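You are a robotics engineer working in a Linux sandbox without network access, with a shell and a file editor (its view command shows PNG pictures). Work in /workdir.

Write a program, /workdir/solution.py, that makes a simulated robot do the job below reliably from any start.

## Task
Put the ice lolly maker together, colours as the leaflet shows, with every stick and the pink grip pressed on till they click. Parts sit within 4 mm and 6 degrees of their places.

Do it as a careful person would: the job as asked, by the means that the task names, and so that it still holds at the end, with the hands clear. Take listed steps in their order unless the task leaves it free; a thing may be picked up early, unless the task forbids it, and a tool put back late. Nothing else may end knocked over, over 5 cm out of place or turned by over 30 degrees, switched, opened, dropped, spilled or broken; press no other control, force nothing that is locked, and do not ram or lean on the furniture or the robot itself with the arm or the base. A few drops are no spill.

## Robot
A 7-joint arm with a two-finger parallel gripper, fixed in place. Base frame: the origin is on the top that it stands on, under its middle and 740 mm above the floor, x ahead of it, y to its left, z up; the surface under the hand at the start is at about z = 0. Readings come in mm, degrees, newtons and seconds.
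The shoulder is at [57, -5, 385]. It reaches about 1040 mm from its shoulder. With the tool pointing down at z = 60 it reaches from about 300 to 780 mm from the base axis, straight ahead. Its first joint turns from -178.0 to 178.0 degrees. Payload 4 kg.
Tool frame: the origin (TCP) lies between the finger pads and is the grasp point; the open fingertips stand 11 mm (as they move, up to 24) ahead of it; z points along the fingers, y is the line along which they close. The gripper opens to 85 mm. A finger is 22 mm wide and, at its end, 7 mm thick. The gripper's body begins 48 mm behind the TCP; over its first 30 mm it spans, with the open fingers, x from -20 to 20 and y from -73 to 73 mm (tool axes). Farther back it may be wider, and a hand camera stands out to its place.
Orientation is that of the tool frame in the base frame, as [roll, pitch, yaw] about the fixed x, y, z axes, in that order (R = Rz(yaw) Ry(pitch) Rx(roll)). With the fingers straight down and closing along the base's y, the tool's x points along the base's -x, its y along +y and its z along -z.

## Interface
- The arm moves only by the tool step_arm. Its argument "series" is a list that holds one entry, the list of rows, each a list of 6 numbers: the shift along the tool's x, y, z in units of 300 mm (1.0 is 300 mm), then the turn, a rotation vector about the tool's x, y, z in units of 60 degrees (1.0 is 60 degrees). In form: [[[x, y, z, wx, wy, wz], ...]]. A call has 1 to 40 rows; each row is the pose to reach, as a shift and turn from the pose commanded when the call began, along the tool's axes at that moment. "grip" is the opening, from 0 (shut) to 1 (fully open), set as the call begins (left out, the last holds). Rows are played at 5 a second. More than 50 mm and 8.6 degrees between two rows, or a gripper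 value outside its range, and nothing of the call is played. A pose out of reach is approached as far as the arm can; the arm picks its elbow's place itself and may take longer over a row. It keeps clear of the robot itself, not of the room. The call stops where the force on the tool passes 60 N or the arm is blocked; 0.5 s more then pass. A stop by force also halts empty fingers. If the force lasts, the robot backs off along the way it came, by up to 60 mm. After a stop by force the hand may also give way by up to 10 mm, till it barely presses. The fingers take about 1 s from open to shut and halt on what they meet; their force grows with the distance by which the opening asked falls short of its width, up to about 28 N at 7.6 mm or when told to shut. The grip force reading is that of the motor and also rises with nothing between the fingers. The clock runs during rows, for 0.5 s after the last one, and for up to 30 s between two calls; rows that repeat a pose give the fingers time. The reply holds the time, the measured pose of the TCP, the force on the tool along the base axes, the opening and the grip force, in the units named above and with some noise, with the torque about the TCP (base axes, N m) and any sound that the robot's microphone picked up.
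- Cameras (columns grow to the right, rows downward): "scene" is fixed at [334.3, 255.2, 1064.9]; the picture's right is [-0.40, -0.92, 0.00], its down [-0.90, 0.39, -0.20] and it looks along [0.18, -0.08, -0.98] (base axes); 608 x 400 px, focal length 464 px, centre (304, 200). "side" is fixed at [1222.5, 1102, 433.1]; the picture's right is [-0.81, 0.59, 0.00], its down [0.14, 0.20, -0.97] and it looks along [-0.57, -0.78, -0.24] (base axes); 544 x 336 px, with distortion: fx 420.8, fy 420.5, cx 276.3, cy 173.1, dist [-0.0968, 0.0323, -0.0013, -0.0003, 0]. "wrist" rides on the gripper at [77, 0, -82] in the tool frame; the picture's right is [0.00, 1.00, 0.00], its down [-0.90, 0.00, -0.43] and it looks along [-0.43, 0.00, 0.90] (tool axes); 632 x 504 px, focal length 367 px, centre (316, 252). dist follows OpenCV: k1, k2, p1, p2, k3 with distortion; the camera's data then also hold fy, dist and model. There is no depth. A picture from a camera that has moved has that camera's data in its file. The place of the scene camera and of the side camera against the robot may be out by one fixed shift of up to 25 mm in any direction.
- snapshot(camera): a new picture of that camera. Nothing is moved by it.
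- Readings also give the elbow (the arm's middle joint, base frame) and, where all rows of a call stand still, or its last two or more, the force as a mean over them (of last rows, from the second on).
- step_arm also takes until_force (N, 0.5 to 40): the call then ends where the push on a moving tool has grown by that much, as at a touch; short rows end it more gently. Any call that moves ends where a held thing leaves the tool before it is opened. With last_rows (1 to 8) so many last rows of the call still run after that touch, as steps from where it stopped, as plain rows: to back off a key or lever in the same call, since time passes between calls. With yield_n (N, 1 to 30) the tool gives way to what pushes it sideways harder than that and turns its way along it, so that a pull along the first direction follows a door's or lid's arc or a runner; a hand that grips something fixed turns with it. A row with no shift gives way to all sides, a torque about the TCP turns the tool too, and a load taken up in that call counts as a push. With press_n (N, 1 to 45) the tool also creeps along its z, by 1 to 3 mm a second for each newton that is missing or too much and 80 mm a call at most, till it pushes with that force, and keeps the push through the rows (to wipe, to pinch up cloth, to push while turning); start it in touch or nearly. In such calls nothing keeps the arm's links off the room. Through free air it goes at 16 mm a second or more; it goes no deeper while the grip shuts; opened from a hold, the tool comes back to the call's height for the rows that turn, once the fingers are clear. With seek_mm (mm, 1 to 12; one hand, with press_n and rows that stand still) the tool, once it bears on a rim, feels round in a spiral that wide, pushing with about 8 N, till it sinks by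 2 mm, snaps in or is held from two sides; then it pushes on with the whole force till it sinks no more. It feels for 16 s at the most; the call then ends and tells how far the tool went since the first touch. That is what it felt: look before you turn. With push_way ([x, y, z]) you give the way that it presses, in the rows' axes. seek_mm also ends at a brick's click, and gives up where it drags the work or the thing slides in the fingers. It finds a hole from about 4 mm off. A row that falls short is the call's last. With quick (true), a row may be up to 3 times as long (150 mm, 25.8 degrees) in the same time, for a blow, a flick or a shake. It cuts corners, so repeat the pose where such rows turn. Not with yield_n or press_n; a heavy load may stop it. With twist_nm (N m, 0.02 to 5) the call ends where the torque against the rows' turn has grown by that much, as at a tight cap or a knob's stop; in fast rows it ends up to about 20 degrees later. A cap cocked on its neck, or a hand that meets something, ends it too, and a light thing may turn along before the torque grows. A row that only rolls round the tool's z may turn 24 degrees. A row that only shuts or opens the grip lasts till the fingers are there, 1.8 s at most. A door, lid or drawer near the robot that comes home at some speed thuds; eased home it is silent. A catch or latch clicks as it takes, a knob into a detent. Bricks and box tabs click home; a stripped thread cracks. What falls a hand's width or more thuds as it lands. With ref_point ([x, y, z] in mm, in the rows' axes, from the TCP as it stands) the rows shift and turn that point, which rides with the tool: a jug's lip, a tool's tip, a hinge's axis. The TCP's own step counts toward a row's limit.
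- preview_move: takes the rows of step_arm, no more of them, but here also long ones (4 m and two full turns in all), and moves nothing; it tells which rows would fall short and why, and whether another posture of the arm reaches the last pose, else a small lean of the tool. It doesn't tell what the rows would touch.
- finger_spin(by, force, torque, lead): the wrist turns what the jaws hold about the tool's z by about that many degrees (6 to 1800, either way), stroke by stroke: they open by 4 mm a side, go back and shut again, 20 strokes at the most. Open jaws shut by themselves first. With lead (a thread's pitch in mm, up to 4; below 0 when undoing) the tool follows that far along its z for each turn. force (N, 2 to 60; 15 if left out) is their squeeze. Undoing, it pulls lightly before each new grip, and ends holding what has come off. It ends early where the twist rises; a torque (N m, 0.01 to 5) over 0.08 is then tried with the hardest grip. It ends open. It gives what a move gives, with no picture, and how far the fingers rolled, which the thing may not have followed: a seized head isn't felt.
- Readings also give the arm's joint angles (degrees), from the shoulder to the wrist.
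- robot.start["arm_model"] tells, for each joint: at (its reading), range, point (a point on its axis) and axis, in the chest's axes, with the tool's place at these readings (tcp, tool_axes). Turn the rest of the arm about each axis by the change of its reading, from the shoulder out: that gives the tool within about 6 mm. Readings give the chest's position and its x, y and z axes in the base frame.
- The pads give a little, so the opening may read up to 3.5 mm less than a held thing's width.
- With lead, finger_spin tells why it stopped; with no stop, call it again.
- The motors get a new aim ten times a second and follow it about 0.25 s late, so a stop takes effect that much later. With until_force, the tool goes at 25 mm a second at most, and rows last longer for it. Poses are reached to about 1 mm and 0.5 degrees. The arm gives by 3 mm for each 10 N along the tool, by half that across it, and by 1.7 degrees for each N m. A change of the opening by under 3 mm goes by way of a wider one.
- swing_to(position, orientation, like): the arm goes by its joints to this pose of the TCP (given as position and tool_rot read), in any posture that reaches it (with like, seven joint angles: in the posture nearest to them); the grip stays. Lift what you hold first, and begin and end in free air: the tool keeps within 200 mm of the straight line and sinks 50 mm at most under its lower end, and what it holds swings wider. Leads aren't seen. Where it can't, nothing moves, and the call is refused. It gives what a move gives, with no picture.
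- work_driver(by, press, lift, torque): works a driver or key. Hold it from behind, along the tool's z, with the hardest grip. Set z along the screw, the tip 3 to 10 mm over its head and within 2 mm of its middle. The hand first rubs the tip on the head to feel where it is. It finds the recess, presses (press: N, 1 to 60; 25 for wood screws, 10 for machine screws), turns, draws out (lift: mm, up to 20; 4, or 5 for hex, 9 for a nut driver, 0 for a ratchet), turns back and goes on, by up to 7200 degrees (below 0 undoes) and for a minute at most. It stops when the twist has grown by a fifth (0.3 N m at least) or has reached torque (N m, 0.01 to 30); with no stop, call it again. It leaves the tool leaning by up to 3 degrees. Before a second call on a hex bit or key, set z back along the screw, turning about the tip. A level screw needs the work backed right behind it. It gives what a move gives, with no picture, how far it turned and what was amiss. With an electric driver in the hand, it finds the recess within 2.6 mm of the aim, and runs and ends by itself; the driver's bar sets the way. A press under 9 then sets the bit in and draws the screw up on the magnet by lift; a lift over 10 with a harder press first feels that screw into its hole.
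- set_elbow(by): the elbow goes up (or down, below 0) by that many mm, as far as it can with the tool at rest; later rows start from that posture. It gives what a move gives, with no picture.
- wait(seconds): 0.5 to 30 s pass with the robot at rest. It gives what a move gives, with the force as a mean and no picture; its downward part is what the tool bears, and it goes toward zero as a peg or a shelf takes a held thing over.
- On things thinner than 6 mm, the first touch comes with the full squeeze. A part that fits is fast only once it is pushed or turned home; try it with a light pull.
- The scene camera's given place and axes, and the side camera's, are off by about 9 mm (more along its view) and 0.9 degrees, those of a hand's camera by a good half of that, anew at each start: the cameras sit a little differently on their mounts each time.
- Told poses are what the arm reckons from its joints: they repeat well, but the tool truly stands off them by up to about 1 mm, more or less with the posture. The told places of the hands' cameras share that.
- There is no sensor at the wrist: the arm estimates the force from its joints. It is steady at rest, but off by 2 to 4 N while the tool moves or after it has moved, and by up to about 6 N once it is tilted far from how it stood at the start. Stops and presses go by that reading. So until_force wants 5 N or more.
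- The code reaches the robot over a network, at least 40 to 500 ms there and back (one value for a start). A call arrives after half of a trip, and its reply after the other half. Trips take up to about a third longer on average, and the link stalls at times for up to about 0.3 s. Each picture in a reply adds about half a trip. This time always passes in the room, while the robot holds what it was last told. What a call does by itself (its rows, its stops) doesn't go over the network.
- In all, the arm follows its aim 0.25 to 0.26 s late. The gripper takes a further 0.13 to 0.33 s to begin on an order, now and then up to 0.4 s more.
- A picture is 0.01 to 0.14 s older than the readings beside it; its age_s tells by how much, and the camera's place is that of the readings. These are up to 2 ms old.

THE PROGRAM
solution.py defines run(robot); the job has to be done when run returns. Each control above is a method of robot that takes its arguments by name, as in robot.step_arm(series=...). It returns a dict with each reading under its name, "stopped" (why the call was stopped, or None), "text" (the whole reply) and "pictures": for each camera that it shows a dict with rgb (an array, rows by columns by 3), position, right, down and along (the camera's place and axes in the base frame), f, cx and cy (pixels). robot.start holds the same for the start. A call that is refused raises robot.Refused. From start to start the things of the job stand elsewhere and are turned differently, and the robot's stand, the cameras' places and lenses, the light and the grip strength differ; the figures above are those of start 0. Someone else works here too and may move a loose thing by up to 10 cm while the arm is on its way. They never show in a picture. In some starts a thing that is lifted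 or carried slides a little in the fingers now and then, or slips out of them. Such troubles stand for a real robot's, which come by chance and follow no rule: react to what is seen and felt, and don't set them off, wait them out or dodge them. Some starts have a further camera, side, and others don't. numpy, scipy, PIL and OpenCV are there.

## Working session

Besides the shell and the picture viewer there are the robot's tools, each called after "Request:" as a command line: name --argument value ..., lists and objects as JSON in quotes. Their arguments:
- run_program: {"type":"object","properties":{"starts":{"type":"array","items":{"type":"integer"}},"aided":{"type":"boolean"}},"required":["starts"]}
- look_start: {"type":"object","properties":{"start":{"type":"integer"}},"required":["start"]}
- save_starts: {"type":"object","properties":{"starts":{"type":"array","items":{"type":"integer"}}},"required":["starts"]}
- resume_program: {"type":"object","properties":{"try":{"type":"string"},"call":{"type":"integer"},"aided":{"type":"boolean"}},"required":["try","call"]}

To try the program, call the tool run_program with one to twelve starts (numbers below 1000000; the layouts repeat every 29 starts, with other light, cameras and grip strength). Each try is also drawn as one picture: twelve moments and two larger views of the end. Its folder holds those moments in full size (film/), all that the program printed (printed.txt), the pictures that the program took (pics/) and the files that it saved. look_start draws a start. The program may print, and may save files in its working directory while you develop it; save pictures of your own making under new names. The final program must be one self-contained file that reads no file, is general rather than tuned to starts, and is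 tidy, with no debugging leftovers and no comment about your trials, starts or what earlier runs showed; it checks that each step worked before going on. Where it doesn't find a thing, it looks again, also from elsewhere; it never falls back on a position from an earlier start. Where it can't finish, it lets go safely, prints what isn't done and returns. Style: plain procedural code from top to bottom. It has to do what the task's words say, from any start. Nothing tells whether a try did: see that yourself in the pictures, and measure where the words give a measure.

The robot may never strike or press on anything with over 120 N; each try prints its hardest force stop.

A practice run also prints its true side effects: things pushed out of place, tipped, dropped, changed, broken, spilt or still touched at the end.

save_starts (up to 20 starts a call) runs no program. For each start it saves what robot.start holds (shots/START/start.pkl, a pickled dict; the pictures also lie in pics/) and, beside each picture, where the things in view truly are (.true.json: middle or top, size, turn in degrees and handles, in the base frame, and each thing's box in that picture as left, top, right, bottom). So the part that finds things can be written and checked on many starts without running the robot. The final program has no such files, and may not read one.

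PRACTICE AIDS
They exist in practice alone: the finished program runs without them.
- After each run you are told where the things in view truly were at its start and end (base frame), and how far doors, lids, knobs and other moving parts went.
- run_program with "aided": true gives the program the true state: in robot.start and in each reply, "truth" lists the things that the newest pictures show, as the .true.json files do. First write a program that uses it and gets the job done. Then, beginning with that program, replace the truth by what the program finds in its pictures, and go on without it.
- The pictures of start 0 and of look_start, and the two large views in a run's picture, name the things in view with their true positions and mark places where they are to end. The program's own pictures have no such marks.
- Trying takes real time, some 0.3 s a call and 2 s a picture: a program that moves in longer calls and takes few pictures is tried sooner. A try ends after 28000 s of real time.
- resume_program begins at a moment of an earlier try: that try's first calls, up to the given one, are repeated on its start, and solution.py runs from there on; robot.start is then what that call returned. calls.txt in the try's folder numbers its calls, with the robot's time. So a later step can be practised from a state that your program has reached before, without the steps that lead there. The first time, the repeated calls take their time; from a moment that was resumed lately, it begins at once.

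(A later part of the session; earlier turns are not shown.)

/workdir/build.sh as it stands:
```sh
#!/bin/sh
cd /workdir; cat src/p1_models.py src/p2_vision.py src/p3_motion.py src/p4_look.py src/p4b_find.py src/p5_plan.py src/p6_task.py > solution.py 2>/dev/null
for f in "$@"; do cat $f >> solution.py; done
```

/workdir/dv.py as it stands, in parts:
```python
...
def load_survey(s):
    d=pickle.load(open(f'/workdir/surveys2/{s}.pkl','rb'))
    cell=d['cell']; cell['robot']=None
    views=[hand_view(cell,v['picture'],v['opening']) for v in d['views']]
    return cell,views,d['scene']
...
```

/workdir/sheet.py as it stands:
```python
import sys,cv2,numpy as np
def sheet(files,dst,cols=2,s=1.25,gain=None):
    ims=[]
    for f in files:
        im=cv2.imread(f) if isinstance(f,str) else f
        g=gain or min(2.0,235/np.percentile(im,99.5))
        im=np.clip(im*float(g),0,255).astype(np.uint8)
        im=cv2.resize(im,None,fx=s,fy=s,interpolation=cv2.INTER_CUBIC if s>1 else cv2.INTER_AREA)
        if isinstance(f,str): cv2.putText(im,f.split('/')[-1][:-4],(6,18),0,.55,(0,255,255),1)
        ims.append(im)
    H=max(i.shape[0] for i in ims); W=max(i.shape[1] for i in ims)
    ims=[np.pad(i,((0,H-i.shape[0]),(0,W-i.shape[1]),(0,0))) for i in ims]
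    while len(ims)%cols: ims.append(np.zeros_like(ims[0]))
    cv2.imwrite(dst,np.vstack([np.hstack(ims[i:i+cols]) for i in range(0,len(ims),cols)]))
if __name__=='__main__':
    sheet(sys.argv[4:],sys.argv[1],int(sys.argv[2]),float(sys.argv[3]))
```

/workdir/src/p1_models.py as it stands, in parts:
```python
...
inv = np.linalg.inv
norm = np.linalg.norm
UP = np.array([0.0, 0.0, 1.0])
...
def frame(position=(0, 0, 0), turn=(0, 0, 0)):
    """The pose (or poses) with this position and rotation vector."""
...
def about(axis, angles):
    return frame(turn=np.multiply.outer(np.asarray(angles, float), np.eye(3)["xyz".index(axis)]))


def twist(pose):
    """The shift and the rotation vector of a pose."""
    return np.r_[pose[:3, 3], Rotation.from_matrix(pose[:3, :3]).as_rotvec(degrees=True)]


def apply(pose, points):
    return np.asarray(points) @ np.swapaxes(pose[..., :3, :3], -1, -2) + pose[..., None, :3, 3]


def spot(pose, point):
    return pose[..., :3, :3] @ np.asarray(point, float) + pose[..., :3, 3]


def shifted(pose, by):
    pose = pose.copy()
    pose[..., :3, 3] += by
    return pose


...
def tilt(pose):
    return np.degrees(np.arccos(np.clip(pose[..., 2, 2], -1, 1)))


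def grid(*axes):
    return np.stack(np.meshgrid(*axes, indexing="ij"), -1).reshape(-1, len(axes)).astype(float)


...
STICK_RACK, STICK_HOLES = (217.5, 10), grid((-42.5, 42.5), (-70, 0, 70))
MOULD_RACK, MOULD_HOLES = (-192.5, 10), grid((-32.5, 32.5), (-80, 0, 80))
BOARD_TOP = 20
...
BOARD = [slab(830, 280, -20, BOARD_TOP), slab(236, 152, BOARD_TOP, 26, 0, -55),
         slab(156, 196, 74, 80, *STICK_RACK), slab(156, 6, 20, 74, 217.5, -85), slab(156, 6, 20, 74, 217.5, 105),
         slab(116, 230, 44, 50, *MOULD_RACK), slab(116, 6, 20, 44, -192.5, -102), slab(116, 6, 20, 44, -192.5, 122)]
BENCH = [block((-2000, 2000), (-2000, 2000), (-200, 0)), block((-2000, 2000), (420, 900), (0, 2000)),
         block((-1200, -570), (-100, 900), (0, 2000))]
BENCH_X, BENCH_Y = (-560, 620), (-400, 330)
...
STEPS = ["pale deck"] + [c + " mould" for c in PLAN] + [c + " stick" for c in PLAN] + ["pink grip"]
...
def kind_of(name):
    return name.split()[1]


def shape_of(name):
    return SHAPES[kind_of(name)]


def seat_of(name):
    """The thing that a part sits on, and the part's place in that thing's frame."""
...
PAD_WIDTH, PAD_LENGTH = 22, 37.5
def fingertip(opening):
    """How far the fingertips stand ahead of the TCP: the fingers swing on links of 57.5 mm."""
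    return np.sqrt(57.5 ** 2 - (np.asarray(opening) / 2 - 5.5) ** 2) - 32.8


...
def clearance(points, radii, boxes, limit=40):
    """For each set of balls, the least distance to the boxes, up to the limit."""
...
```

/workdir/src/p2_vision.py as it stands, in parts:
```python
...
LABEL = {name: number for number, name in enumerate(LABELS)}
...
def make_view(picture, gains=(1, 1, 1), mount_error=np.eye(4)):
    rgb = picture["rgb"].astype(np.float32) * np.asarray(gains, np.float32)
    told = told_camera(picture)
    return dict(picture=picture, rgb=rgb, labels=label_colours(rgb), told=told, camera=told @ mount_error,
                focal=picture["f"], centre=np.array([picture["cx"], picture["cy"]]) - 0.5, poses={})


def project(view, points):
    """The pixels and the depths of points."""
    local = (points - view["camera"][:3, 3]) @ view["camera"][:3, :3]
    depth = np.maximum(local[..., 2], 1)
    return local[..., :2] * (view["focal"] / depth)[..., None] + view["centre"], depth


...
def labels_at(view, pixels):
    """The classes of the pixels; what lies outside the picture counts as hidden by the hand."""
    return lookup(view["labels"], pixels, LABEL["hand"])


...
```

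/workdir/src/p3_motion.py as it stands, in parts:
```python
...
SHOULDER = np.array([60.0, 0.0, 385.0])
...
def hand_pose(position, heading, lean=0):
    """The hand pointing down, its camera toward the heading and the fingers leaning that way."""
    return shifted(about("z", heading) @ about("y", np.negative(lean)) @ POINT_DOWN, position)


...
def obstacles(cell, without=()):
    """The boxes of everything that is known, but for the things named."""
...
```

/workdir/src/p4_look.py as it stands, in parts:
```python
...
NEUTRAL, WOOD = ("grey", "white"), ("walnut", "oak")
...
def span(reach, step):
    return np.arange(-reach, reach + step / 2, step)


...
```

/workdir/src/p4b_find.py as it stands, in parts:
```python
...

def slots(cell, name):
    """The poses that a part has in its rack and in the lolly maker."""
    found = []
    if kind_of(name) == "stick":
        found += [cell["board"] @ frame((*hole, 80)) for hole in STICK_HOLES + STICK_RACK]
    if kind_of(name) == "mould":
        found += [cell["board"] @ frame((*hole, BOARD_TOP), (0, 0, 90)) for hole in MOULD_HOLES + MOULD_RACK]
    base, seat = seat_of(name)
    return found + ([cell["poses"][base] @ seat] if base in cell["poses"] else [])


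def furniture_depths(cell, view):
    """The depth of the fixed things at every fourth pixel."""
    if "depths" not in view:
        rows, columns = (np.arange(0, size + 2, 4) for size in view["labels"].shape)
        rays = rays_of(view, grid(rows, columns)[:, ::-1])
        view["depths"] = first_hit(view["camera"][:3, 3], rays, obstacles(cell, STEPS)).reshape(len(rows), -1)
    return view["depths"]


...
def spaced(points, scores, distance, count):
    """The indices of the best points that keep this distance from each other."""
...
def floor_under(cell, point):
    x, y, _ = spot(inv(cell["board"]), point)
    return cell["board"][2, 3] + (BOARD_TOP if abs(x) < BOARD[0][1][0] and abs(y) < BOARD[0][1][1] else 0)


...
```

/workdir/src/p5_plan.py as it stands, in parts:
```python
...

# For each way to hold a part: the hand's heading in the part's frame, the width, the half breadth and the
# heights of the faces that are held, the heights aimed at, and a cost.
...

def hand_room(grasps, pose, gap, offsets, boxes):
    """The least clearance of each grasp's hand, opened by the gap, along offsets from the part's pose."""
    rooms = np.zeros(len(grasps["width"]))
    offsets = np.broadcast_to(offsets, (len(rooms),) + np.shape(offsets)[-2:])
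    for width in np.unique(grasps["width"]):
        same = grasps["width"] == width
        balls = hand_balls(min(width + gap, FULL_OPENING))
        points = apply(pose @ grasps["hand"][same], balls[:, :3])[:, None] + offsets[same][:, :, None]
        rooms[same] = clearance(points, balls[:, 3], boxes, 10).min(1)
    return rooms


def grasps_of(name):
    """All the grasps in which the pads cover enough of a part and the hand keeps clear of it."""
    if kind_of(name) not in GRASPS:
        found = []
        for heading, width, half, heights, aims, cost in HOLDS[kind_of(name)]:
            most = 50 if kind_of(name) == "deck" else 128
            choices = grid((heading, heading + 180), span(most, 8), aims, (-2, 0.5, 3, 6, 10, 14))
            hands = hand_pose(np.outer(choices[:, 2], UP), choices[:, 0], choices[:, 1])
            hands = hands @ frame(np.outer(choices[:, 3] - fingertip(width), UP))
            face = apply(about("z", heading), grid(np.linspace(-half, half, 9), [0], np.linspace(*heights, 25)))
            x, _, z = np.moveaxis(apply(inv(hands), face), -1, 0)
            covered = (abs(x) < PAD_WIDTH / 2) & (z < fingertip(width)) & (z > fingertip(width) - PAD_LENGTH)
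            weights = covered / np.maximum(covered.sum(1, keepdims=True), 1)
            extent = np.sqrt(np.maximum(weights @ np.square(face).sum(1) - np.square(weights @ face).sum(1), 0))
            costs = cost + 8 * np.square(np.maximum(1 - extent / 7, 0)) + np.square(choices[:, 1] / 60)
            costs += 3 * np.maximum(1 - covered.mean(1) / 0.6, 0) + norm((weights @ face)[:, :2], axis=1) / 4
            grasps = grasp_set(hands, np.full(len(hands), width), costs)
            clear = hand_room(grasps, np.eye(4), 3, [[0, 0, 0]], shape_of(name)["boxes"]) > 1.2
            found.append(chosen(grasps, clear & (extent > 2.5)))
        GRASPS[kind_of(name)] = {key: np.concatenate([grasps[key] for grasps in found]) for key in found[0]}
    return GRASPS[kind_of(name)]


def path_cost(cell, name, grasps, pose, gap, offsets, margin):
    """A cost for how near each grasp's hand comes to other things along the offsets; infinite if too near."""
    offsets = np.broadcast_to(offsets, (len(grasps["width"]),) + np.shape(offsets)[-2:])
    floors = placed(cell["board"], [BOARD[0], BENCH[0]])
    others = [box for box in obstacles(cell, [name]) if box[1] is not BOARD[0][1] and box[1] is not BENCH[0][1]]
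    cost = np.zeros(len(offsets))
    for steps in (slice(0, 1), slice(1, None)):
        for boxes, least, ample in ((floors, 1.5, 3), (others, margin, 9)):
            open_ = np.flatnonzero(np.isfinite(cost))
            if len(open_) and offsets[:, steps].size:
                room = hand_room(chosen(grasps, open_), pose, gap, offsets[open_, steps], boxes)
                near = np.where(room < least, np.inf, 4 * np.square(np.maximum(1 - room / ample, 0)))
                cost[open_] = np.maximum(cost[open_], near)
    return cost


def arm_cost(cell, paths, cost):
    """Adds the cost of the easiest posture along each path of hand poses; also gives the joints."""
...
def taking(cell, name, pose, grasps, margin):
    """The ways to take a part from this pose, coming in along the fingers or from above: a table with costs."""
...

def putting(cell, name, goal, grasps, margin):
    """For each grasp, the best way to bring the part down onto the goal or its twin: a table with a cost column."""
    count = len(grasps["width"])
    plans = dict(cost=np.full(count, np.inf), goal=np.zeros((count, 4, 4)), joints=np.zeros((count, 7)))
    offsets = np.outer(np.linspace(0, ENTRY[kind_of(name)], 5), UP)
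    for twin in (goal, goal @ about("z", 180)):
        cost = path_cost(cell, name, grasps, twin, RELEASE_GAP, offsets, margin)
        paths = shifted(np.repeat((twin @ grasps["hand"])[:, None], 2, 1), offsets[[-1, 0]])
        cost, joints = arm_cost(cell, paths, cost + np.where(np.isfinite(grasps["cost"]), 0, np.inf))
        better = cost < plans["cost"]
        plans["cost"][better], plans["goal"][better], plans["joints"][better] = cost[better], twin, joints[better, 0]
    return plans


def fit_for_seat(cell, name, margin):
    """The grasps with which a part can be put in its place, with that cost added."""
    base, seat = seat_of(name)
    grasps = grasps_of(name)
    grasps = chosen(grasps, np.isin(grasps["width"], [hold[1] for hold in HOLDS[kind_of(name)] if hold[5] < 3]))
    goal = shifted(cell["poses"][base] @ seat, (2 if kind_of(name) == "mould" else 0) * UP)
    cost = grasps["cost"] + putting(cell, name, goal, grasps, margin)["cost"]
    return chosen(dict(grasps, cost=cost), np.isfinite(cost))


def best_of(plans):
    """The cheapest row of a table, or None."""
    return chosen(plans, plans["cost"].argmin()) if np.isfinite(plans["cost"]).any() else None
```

View /workdir/v/a.png

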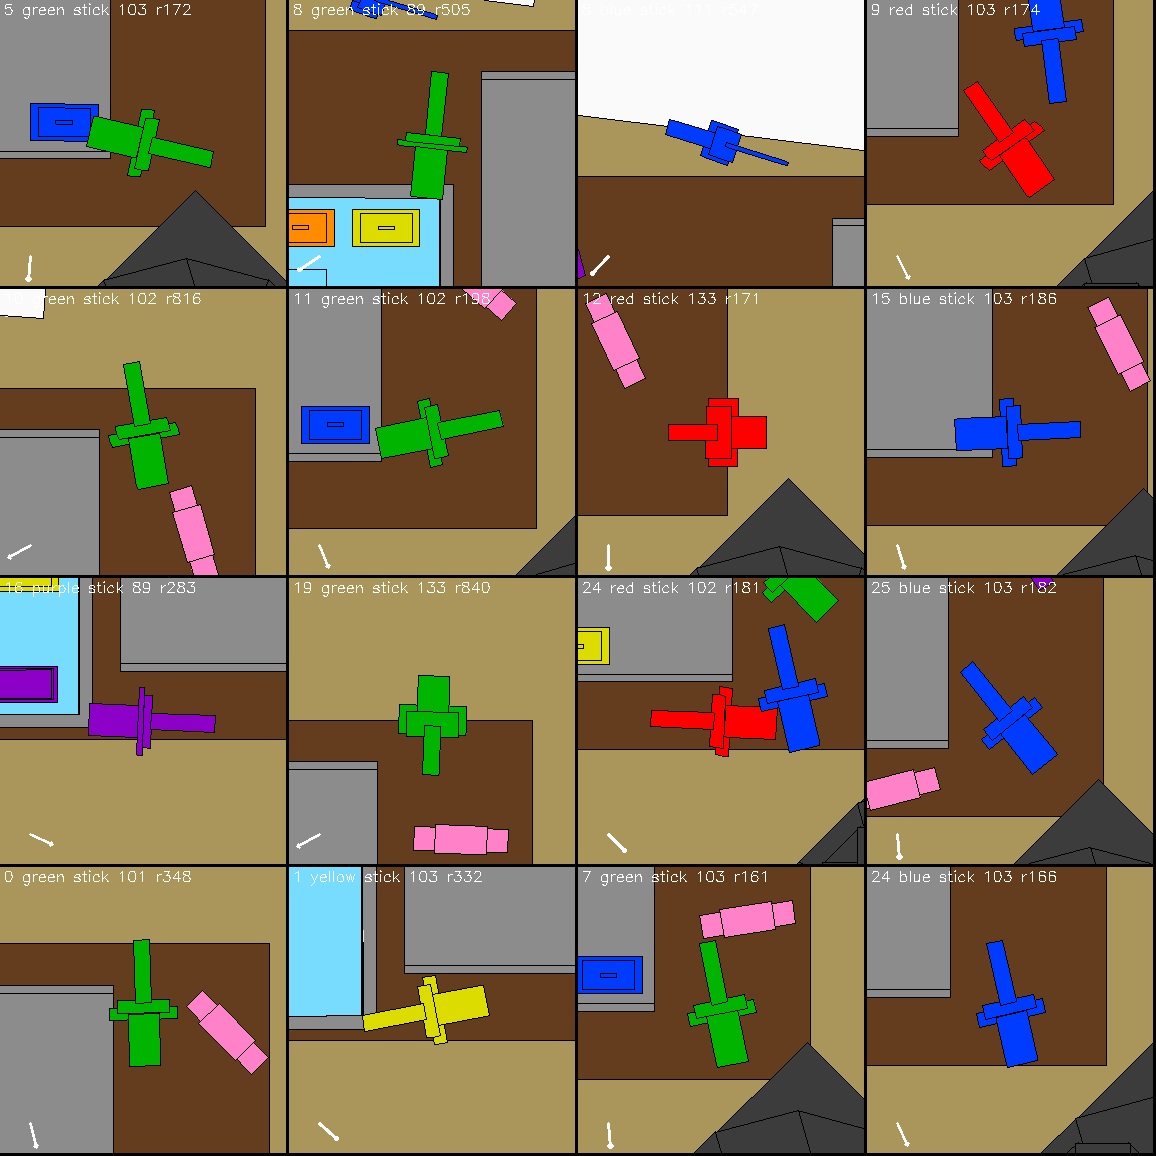

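```bash
cd /workdir && python - <<'EOF'
s=open('src/p5_plan.py').read()
a=s.index('# For each way to hold'); b=s.index('def hand_room(')
s=s[:a]+'''# The ways to hold a part: the height and the turn of a frame midway between two faces (its y across them), their
# distance, their half sizes along its x and z, the points aimed at on them, the greatest lean of the hand, and a cost.
# With those that cost less than 1, the part can also be put in its seat.
HOLDS = {
    "deck": [(15, (0, 0, 90), 40, (8, 10), [(0, -1)], 48, 0), (15, (0, 0, 0), 22.2, (17, 10), [(0, -1)], 48, 0)],
    "mould": [(74, (0, 0, 0), 27.7, (14, 6), [(0, 0)], 128, 0), (74, (0, 0, 90), 50.1, (5, 6), [(0, 0)], 128, 0.5),
              (45, (0, 0, 90), 41.5, (4, 15), [(0, 0)], 128, 2), (45, (0, 0, 0), 22.7, (10, 15), [(0, 0)], 128, 2)],
    "stick": [(22, (0, 0, 0), 12, (7, 16), [(0, -7), (0, -1), (0, 5)], 128, 0),
              (22, (0, 0, 90), 24.3, (1, 16), [(0, -7), (0, -1), (0, 5)], 128, 0.3),
              (2, (0, 0, 90), 52, (6, 2), [(0, 0)], 128, 1),
              (-28, (0, 0, 90), 12.4, (0.5, 20), [(0, 6), (0, -12)], 144, 2),
              (-28, (0, 0, 0), 2, (6, 20), [(0, 6), (0, -12)], 144, 4),
              (-1, (90, 0, 0), 10, (18, 10), grid((-23, -12, 12, 23), (-9, 0, 9)), 176, 2)],
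    "grip": [(21, (0, 0, 0), 22, (17, 19), [(0, 3), (0, 11)], 128, 0), (48, (0, 0, 0), 18.2, (30, 4), [(0, 0)], 128, 0.5),
             (48, (0, 0, 90), 72, (4, 4), [(0, 0)], 128, 0.9), (19, (0, 0, 90), 40, (8, 17), [(0, -5)], 128, 2)],
}
RESTS = {"deck": [(0, 0, 0)], "mould": [(0, 0, 0)], "stick": [(102.5, 0, 0), (0, 110.5, 0)], "grip": [(0, 0, 0)]}
ENTRY = {"deck": 62, "mould": 78, "stick": 66, "grip": 36}
STANDOFF, RELEASE_GAP = 70, 8
GRASPS = {}


def chosen(table, index):
    return {key: column[index] for key, column in table.items()}


def joined(tables):
    return {key: np.concatenate([table[key] for table in tables]) for key in tables[0]}


def thinned(grasps, count):
    """The cheapest grasps that differ clearly from each other."""
    hands = grasps["hand"]
    return chosen(grasps, spaced(np.c_[70 * hands[:, :3, 1], 70 * hands[:, :3, 2], hands[:, :3, 3] / 2],
                                 -grasps["cost"], 8, count))


'''+s[b:]
a=s.index('def grasps_of('); b=s.index('def path_cost(')
s=s[:a]+'''def grasps_of(name):
    """All the grasps in which the pads cover enough of a part and the hand keeps clear of it.

    hand is the tool's pose in the part's frame as the fingers close, and firm is that pose once they have closed.
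    """
    if kind_of(name) not in GRASPS:
        found = []
        for height, turn, width, (half_x, half_z), aims, most, cost in HOLDS[kind_of(name)]:
            heading, lean, aim, depth = grid((0, 180), span(most, 8), range(len(aims)), (-2, 0.5, 3, 6, 10, 14)).T
            hands = hand_pose(np.insert(aims, 1, 0, axis=1)[aim.astype(int)], heading, lean)
            hands = hands @ frame(np.outer(depth - fingertip(width), UP))
            face = grid(np.linspace(-half_x, half_x, 13), [0], np.linspace(-half_z, half_z, 21))
            x, _, z = np.moveaxis(apply(inv(hands), face), -1, 0)
            covered = (abs(x) < PAD_WIDTH / 2) & (z < fingertip(width)) & (z > fingertip(width) - PAD_LENGTH)
            weights = covered / np.maximum(covered.sum(1, keepdims=True), 1)
            extent = np.sqrt(np.maximum(weights @ np.square(face).sum(1) - np.square(weights @ face).sum(1), 0))
            overlap = np.where(covered, np.minimum(fingertip(width) - z, PAD_WIDTH / 2 - abs(x)), 0).max(1)
            costs = cost + 6 * np.square(np.maximum(1 - extent / 7, 0)) + 1.5 * np.maximum(5 - overlap, 0)
            costs += 3 * np.maximum(1 - covered.mean(1) / 0.6, 0)
            if cost < 1:
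                costs += np.square(lean / 70) + abs(weights @ face[:, 0]) / 4
            hands = frame((0, 0, height), turn) @ hands
            grasps = dict(hand=hands, firm=hands, width=np.full(len(hands), float(width)), cost=costs,
                          seats=np.full(len(hands), cost < 1))
            clear = hand_room(grasps, np.eye(4), 3, [[0, 0, 0]], shape_of(name)["boxes"]) > 1.2
            found.append(chosen(grasps, clear & (extent > 2.5) & (overlap > 2)))
        GRASPS[kind_of(name)] = joined(found)
    return GRASPS[kind_of(name)]


def askew(grasps):
    """The grasps with the hand turned a little, so that the part turns as the fingers close on it."""
    pivot = frame((0, 0, 18))
    return joined([dict(grasps, hand=grasps["hand"] @ pivot @ about(axis, angle) @ inv(pivot),
                        cost=grasps["cost"] + abs(angle) / 7)
                   for axis, size in (("x", 12), ("x", 26), ("z", 20)) for angle in (-size, size)])


'''+s[b:]
a=s.index('def putting(')
s=s[:a]+'''def putting(cell, name, goal, grasps, margin):
    """For each grasp, the best way to bring the part down onto the goal or its twin: a table with costs."""
    grasps, count = dict(grasps, hand=grasps["firm"]), len(grasps["width"])
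    plans = dict(cost=np.full(count, np.inf), goal=np.zeros((count, 4, 4)), joints=np.zeros((count, 7)))
    offsets = np.outer(np.linspace(0, ENTRY[kind_of(name)], 5), UP)
    for twin in (goal, goal @ about("z", 180)):
        paths = shifted(np.repeat((twin @ grasps["hand"])[:, None], 2, 1), offsets[[-1, 0]])
        cost, joints = arm_cost(cell, paths, path_cost(cell, name, grasps, twin, RELEASE_GAP, offsets, margin))
        better = cost < plans["cost"]
        plans["cost"][better], plans["goal"][better], plans["joints"][better] = cost[better], twin, joints[better, 0]
    return plans


def place_of(cell, name):
    base, seat = seat_of(name)
    return cell["poses"][base] @ seat


def fit_for_seat(cell, name, margin):
    """The grasps with which a part can be put in its place, with that cost added."""
    grasps = chosen(grasps_of(name), grasps_of(name)["seats"])
    goal = shifted(place_of(cell, name), (2 if kind_of(name) == "mould" else 0) * UP)
    cost = grasps["cost"] + putting(cell, name, goal, grasps, margin)["cost"]
    return chosen(dict(grasps, cost=cost), np.isfinite(cost))


def best_of(plans):
    """The cheapest row of a table, or None."""
    return chosen(plans, plans["cost"].argmin()) if np.isfinite(plans["cost"]).any() else None


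# ---------------------------------------------------------------- setting parts down on the way

def free_places(cell, name, count=2):
    """Level places within easy reach that show bare wood and have room all round."""
    size = np.ptp(shape_of(name)["skin"], axis=0).max() / 2
    local = grid(np.arange(*BENCH_X, 25), np.arange(BENCH_Y[0] + size + 25, BENCH_Y[1], 25), [0])
    points = apply(cell["board"], local)
    points[:, 2] = [floor_under(cell, point) for point in points]
    ring = spot(about("z", np.arange(0, 360, 30)), (1, 0, 0))
    round_it = points[:, None] + np.vstack([ring * size / 2, ring * (size + 20)])
    wood = np.zeros(round_it.shape[:2], bool)
    for view in cell["overview"]:
        pixels, depth = project(view, round_it)
        wood |= np.isin(labels_at(view, pixels), [LABEL[colour] for colour in WOOD]) & (depth > 50)
    edge = abs((abs(local[:, :2]) - BOARD[0][1][:2]).max(1))
    room = clearance(points[:, None] + 30 * UP, 0, others(cell, name), 200) - size
    reach = norm(points[:, :2] - SHOULDER[:2], axis=1)
    cost = abs(reach - 520) / 60 + np.maximum(130 - room, 0) / 25 + np.maximum(size + 90 - edge, 0) / 40
    cost += norm(points - cell["poses"][name][:3, 3], axis=1) / 500
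    cost[(wood.mean(1) < 0.95) | (edge < size + 12) | (room < 25)] = np.inf
    return points[spaced(points, -cost, 150, count)]


def stages(cell, name):
    """Groups of like poses in which a part can be set down: in free holes of its rack, and on the bench."""
    taken = [pose[:3, 3] for other, pose in cell["poses"].items() if other != name]
    groups = [[slot] for slot in rack_slots(cell, name) if norm(taken - slot[:3, 3], axis=1).min() > 45]
    shape, places = shape_of(name), free_places(cell, name)
    for turn in RESTS[kind_of(name)] if len(places) else []:
        rest = frame(turn=turn) @ frame(np.negative(shape["core"]))
        rest[2, 3] -= apply(rest, np.vstack(shape["solids"] + shape["rims"]) * [1, 1, bool(shape["solids"])])[:, 2].min()
        groups.append([shifted(about("z", heading) @ rest, place) for place in places for heading in range(0, 360, 30)])
    return groups


def good_stages(cell, name, onward, margin):
    """The stages from which one of the onward grasps can take the part, each with the cost of that."""
    found = []
    for group in stages(cell, name):
        cost = onward["cost"] + path_cost(cell, name, onward, group[0], 9, [[0, 0, 0]], margin)
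        grasps = thinned(dict(onward, cost=cost), 16)
        rated = [(taking(cell, name, pose, grasps, margin)["cost"].min(initial=np.inf), pose) for pose in group]
        found += sorted(rated, key=lambda stage: stage[0])[:10]
    return [stage for stage in found if np.isfinite(stage[0])]


def staging(cell, name, grasps, options, margin):
    """For each grasp, the best way to set the part down on one of the stages: a table with costs."""
    tables = []
    for cost, pose in options:
        plans = putting(cell, name, shifted(pose, 2 * UP), grasps, margin)
        tables.append(dict(plans, cost=plans["cost"] + cost))
    count = len(grasps["cost"])
    return chosen(joined(tables), count * np.argmin([table["cost"] for table in tables], 0) + np.arange(count))


def plan_staging(cell, name, options, margin):
    """The best way to take a part from where it lies to one of the stages, or None."""
    best = None
    for grasps in (grasps_of(name), askew(grasps_of(name))) if options else ():
        takes = thinned(taking(cell, name, cell["poses"][name], grasps, margin), 60)
        plan = best_of(dict(takes, cost=takes["cost"] + staging(cell, name, takes, options, margin)["cost"]))
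        if plan and (not best or plan["cost"] < best["cost"]):
            best = dict(plan, stages=options)
        if best and best["cost"] < 9 + min(cost for cost, _ in options):
            break
    return best
'''
s=s.replace('''    others = [box for box in obstacles(cell, [name]) if box[1] is not BOARD[0][1] and box[1] is not BENCH[0][1]]
    cost = np.zeros(len(offsets))
    for steps in (slice(0, 1), slice(1, None)):
        for boxes, least, ample in ((floors, 1.5, 3), (others, margin, 9)):''','''    cost = np.zeros(len(offsets))
    for steps in (slice(0, 1), slice(1, None)):
        for boxes, least, ample in ((floors, 1.5, 3), (others(cell, name), margin, 9)):''')
s=s.replace('''def path_cost(''','''def others(cell, name):
    """The boxes of all but this part, the board's plank and the bench top."""
    return [box for box in obstacles(cell, [name]) if box[1] is not BOARD[0][1] and box[1] is not BENCH[0][1]]


def path_cost(''')
open('src/p5_plan.py','w').write(s)
s=open('src/p4b_find.py').read()
a=s.index('def slots('); b=s.index('def furniture_depths(')
s=s[:a]+'''def rack_slots(cell, name):
    if kind_of(name) == "stick":
        return [cell["board"] @ frame((*hole, 80)) for hole in STICK_HOLES + STICK_RACK]
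    if kind_of(name) == "mould":
        return [cell["board"] @ frame((*hole, BOARD_TOP), (0, 0, 90)) for hole in MOULD_HOLES + MOULD_RACK]
    return []


def slots(cell, name):
    """The poses that a part has in its rack and in the lolly maker."""
    base, seat = seat_of(name)
    return rack_slots(cell, name) + ([cell["poses"][base] @ seat] if base in cell["poses"] else [])


'''+s[b:]
open('src/p4b_find.py','w').write(s)
EOF
cat > t_plan.py <<'EOF'
from dv import *
import time
def describe(pl,pose):
    H=pl['firm']; T=pose@pl['hand']
    lean=np.degrees(np.arccos(-H[2,2]))*np.sign(H[2,0]+1e-9)
    return f"w{pl['width']:.1f} lean {lean:4.0f} skew {norm(twist(inv(H)@pl['hand'])[3:]):.0f} world {180-tilt(T):3.0f} gap {pl['gap']:.0f} cost {pl['cost']:.1f} slide {norm(pl['way_out'][3,:2]):.0f}"
def load(s):
    cell,views,scene=load_survey(s); cell['poses'].update(pickle.load(open(f'surveys2/{s}_poses.pkl','rb')))
    cell['overview']=views+[make_view(scene,cell['scene_gains'],cell['scene_error'])]
    return cell
def run(s):
    cell=load(s)
    out=[]; t=time.time()
    for name in STEPS:
        pose=cell['poses'][name]; t1=time.time()
        G=fit_for_seat(cell,name,2)
        pl=best_of(taking(cell,name,pose,G,2)) if len(G['cost']) else None
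        if pl is None or pl['cost']>12 or VERBOSE:
            opts=good_stages(cell,name,G,2)
            st=plan_staging(cell,name,opts,2)
            txt='NONE'
            if st:
                put=best_of(staging(cell,name,chosen(st,None) if 0 else {k:np.array([v]) for k,v in st.items() if k!='stages'},opts,2))
                txt=describe(st,pose)+f" -> tilt {tilt(put['goal']):.0f} ({put['cost']:.1f})"
            out.append(f"{s:2d} {name:13s} {tilt(pose):3.0f} "+(f"direct {pl['cost']:.1f} " if pl else '')+f"st {len(opts)} {min([o[0] for o in opts],default=0):.1f} | "+txt+f' {time.time()-t1:.0f}s')
        base,seat=seat_of(name); cell['poses'][name]=cell['poses'][base]@seat
    return '\n'.join(out)
VERBOSE=False
if __name__=='__main__':
    from multiprocessing import Pool
    for k in HOLDS: print(k,len(grasps_of('x '+k)['cost']))
    with Pool(2) as p:
        for r in p.imap(run,[int(a) for a in sys.argv[1:]] or range(29)): print(r.rstrip(),flush=True)
EOF
./build.sh; export OMP_NUM_THREADS=1 OPENBLAS_NUM_THREADS=1; time python t_plan.py 1 5 8 9 10 12
```

```text
deck 164
mould 792
stick 2342
grip 1442
 1 orange stick  103 st 26 0.0 | w24.3 lean  -80 skew 0 world  23 gap 18 cost 1.7 slide 0 -> tilt 0 (0.0) 4s
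 1 yellow stick  103 st 26 0.0 | w10.0 lean   90 skew 0 world  78 gap 18 cost 6.6 slide 0 -> tilt 110 (0.9) 3s
 1 green stick   103 st 26 0.0 | w52.0 lean -112 skew 0 world   9 gap 18 cost 3.8 slide 0 -> tilt 102 (1.7) 4s
 1 purple stick   89 st 26 0.0 | w24.3 lean -104 skew 0 world  15 gap 9 cost 7.8 slide 0 -> tilt 102 (1.7) 4s
 5 red stick     102 st 13 0.0 | w12.4 lean -144 skew 0 world  42 gap 18 cost 12.5 slide 0 -> tilt 102 (10.5) 6s
 5 green stick   103 st 24 0.0 | w12.4 lean -136 skew 26 world  39 gap 18 cost 7.7 slide 28 -> tilt 102 (1.6) 5s
 8 orange stick  103 direct 14.6 st 26 0.0 | w24.3 lean   80 skew 0 world  23 gap 18 cost 1.7 slide 0 -> tilt 0 (0.0) 5s
 8 yellow stick  103 st 26 0.0 | w24.3 lean   96 skew 0 world   7 gap 18 cost 3.3 slide 0 -> tilt 0 (1.1) 4s
 8 green stick    89 st 26 0.0 | w12.4 lean  -88 skew 12 world  16 gap 18 cost 6.4 slide 0 -> tilt 102 (1.7) 5s
 8 blue stick    111 st 26 0.0 | w10.0 lean   90 skew 0 world  21 gap 18 cost 6.4 slide 0 -> tilt 110 (0.9) 5s
 9 red stick     103 st 15 0.0 | w10.0 lean   90 skew 0 world  53 gap 18 cost 12.5 slide 0 -> tilt 102 (5.4) 6s
 9 orange stick  103 st 25 0.0 | w12.4 lean -128 skew 0 world  26 gap 18 cost 5.5 slide 0 -> tilt 102 (2.4) 4s
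 9 yellow stick  102 st 25 0.0 | w12.4 lean -128 skew 0 world  26 gap 18 cost 4.4 slide 0 -> tilt 102 (2.4) 5s
 9 green stick   103 st 15 0.0 | w12.4 lean   80 skew 0 world  23 gap 18 cost 4.4 slide 28 -> tilt 102 (1.7) 3s
10 green stick   102 st 25 0.0 | w12.4 lean -104 skew 26 world  23 gap 18 cost 8.1 slide 0 -> tilt 102 (1.6) 6s
10 purple stick  102 st 16 0.0 | w10.0 lean   90 skew 0 world  67 gap 18 cost 7.7 slide 0 -> tilt 102 (2.3) 3s
12 red stick     133 st 15 0.0 | w24.3 lean  -72 skew 12 world  62 gap 18 cost 4.3 slide 0 -> tilt 0 (0.0) 6s
12 orange stick  102 st 25 0.0 | w12.4 lean -120 skew 0 world  20 gap 18 cost 4.8 slide 0 -> tilt 102 (2.4) 6s
12 yellow stick  103 st 25 0.0 | w52.0 lean  120 skew 0 world  17 gap 18 cost 4.6 slide 0 -> tilt 102 (2.4) 6s
12 blue stick    110 st 25 0.0 | w12.0 lean  -64 skew 0 world  46 gap 18 cost 0.9 slide 0 -> tilt 0 (0.0) 5s
real	1m25.695s
user	2m9.126s
sys	0m2.458s
```

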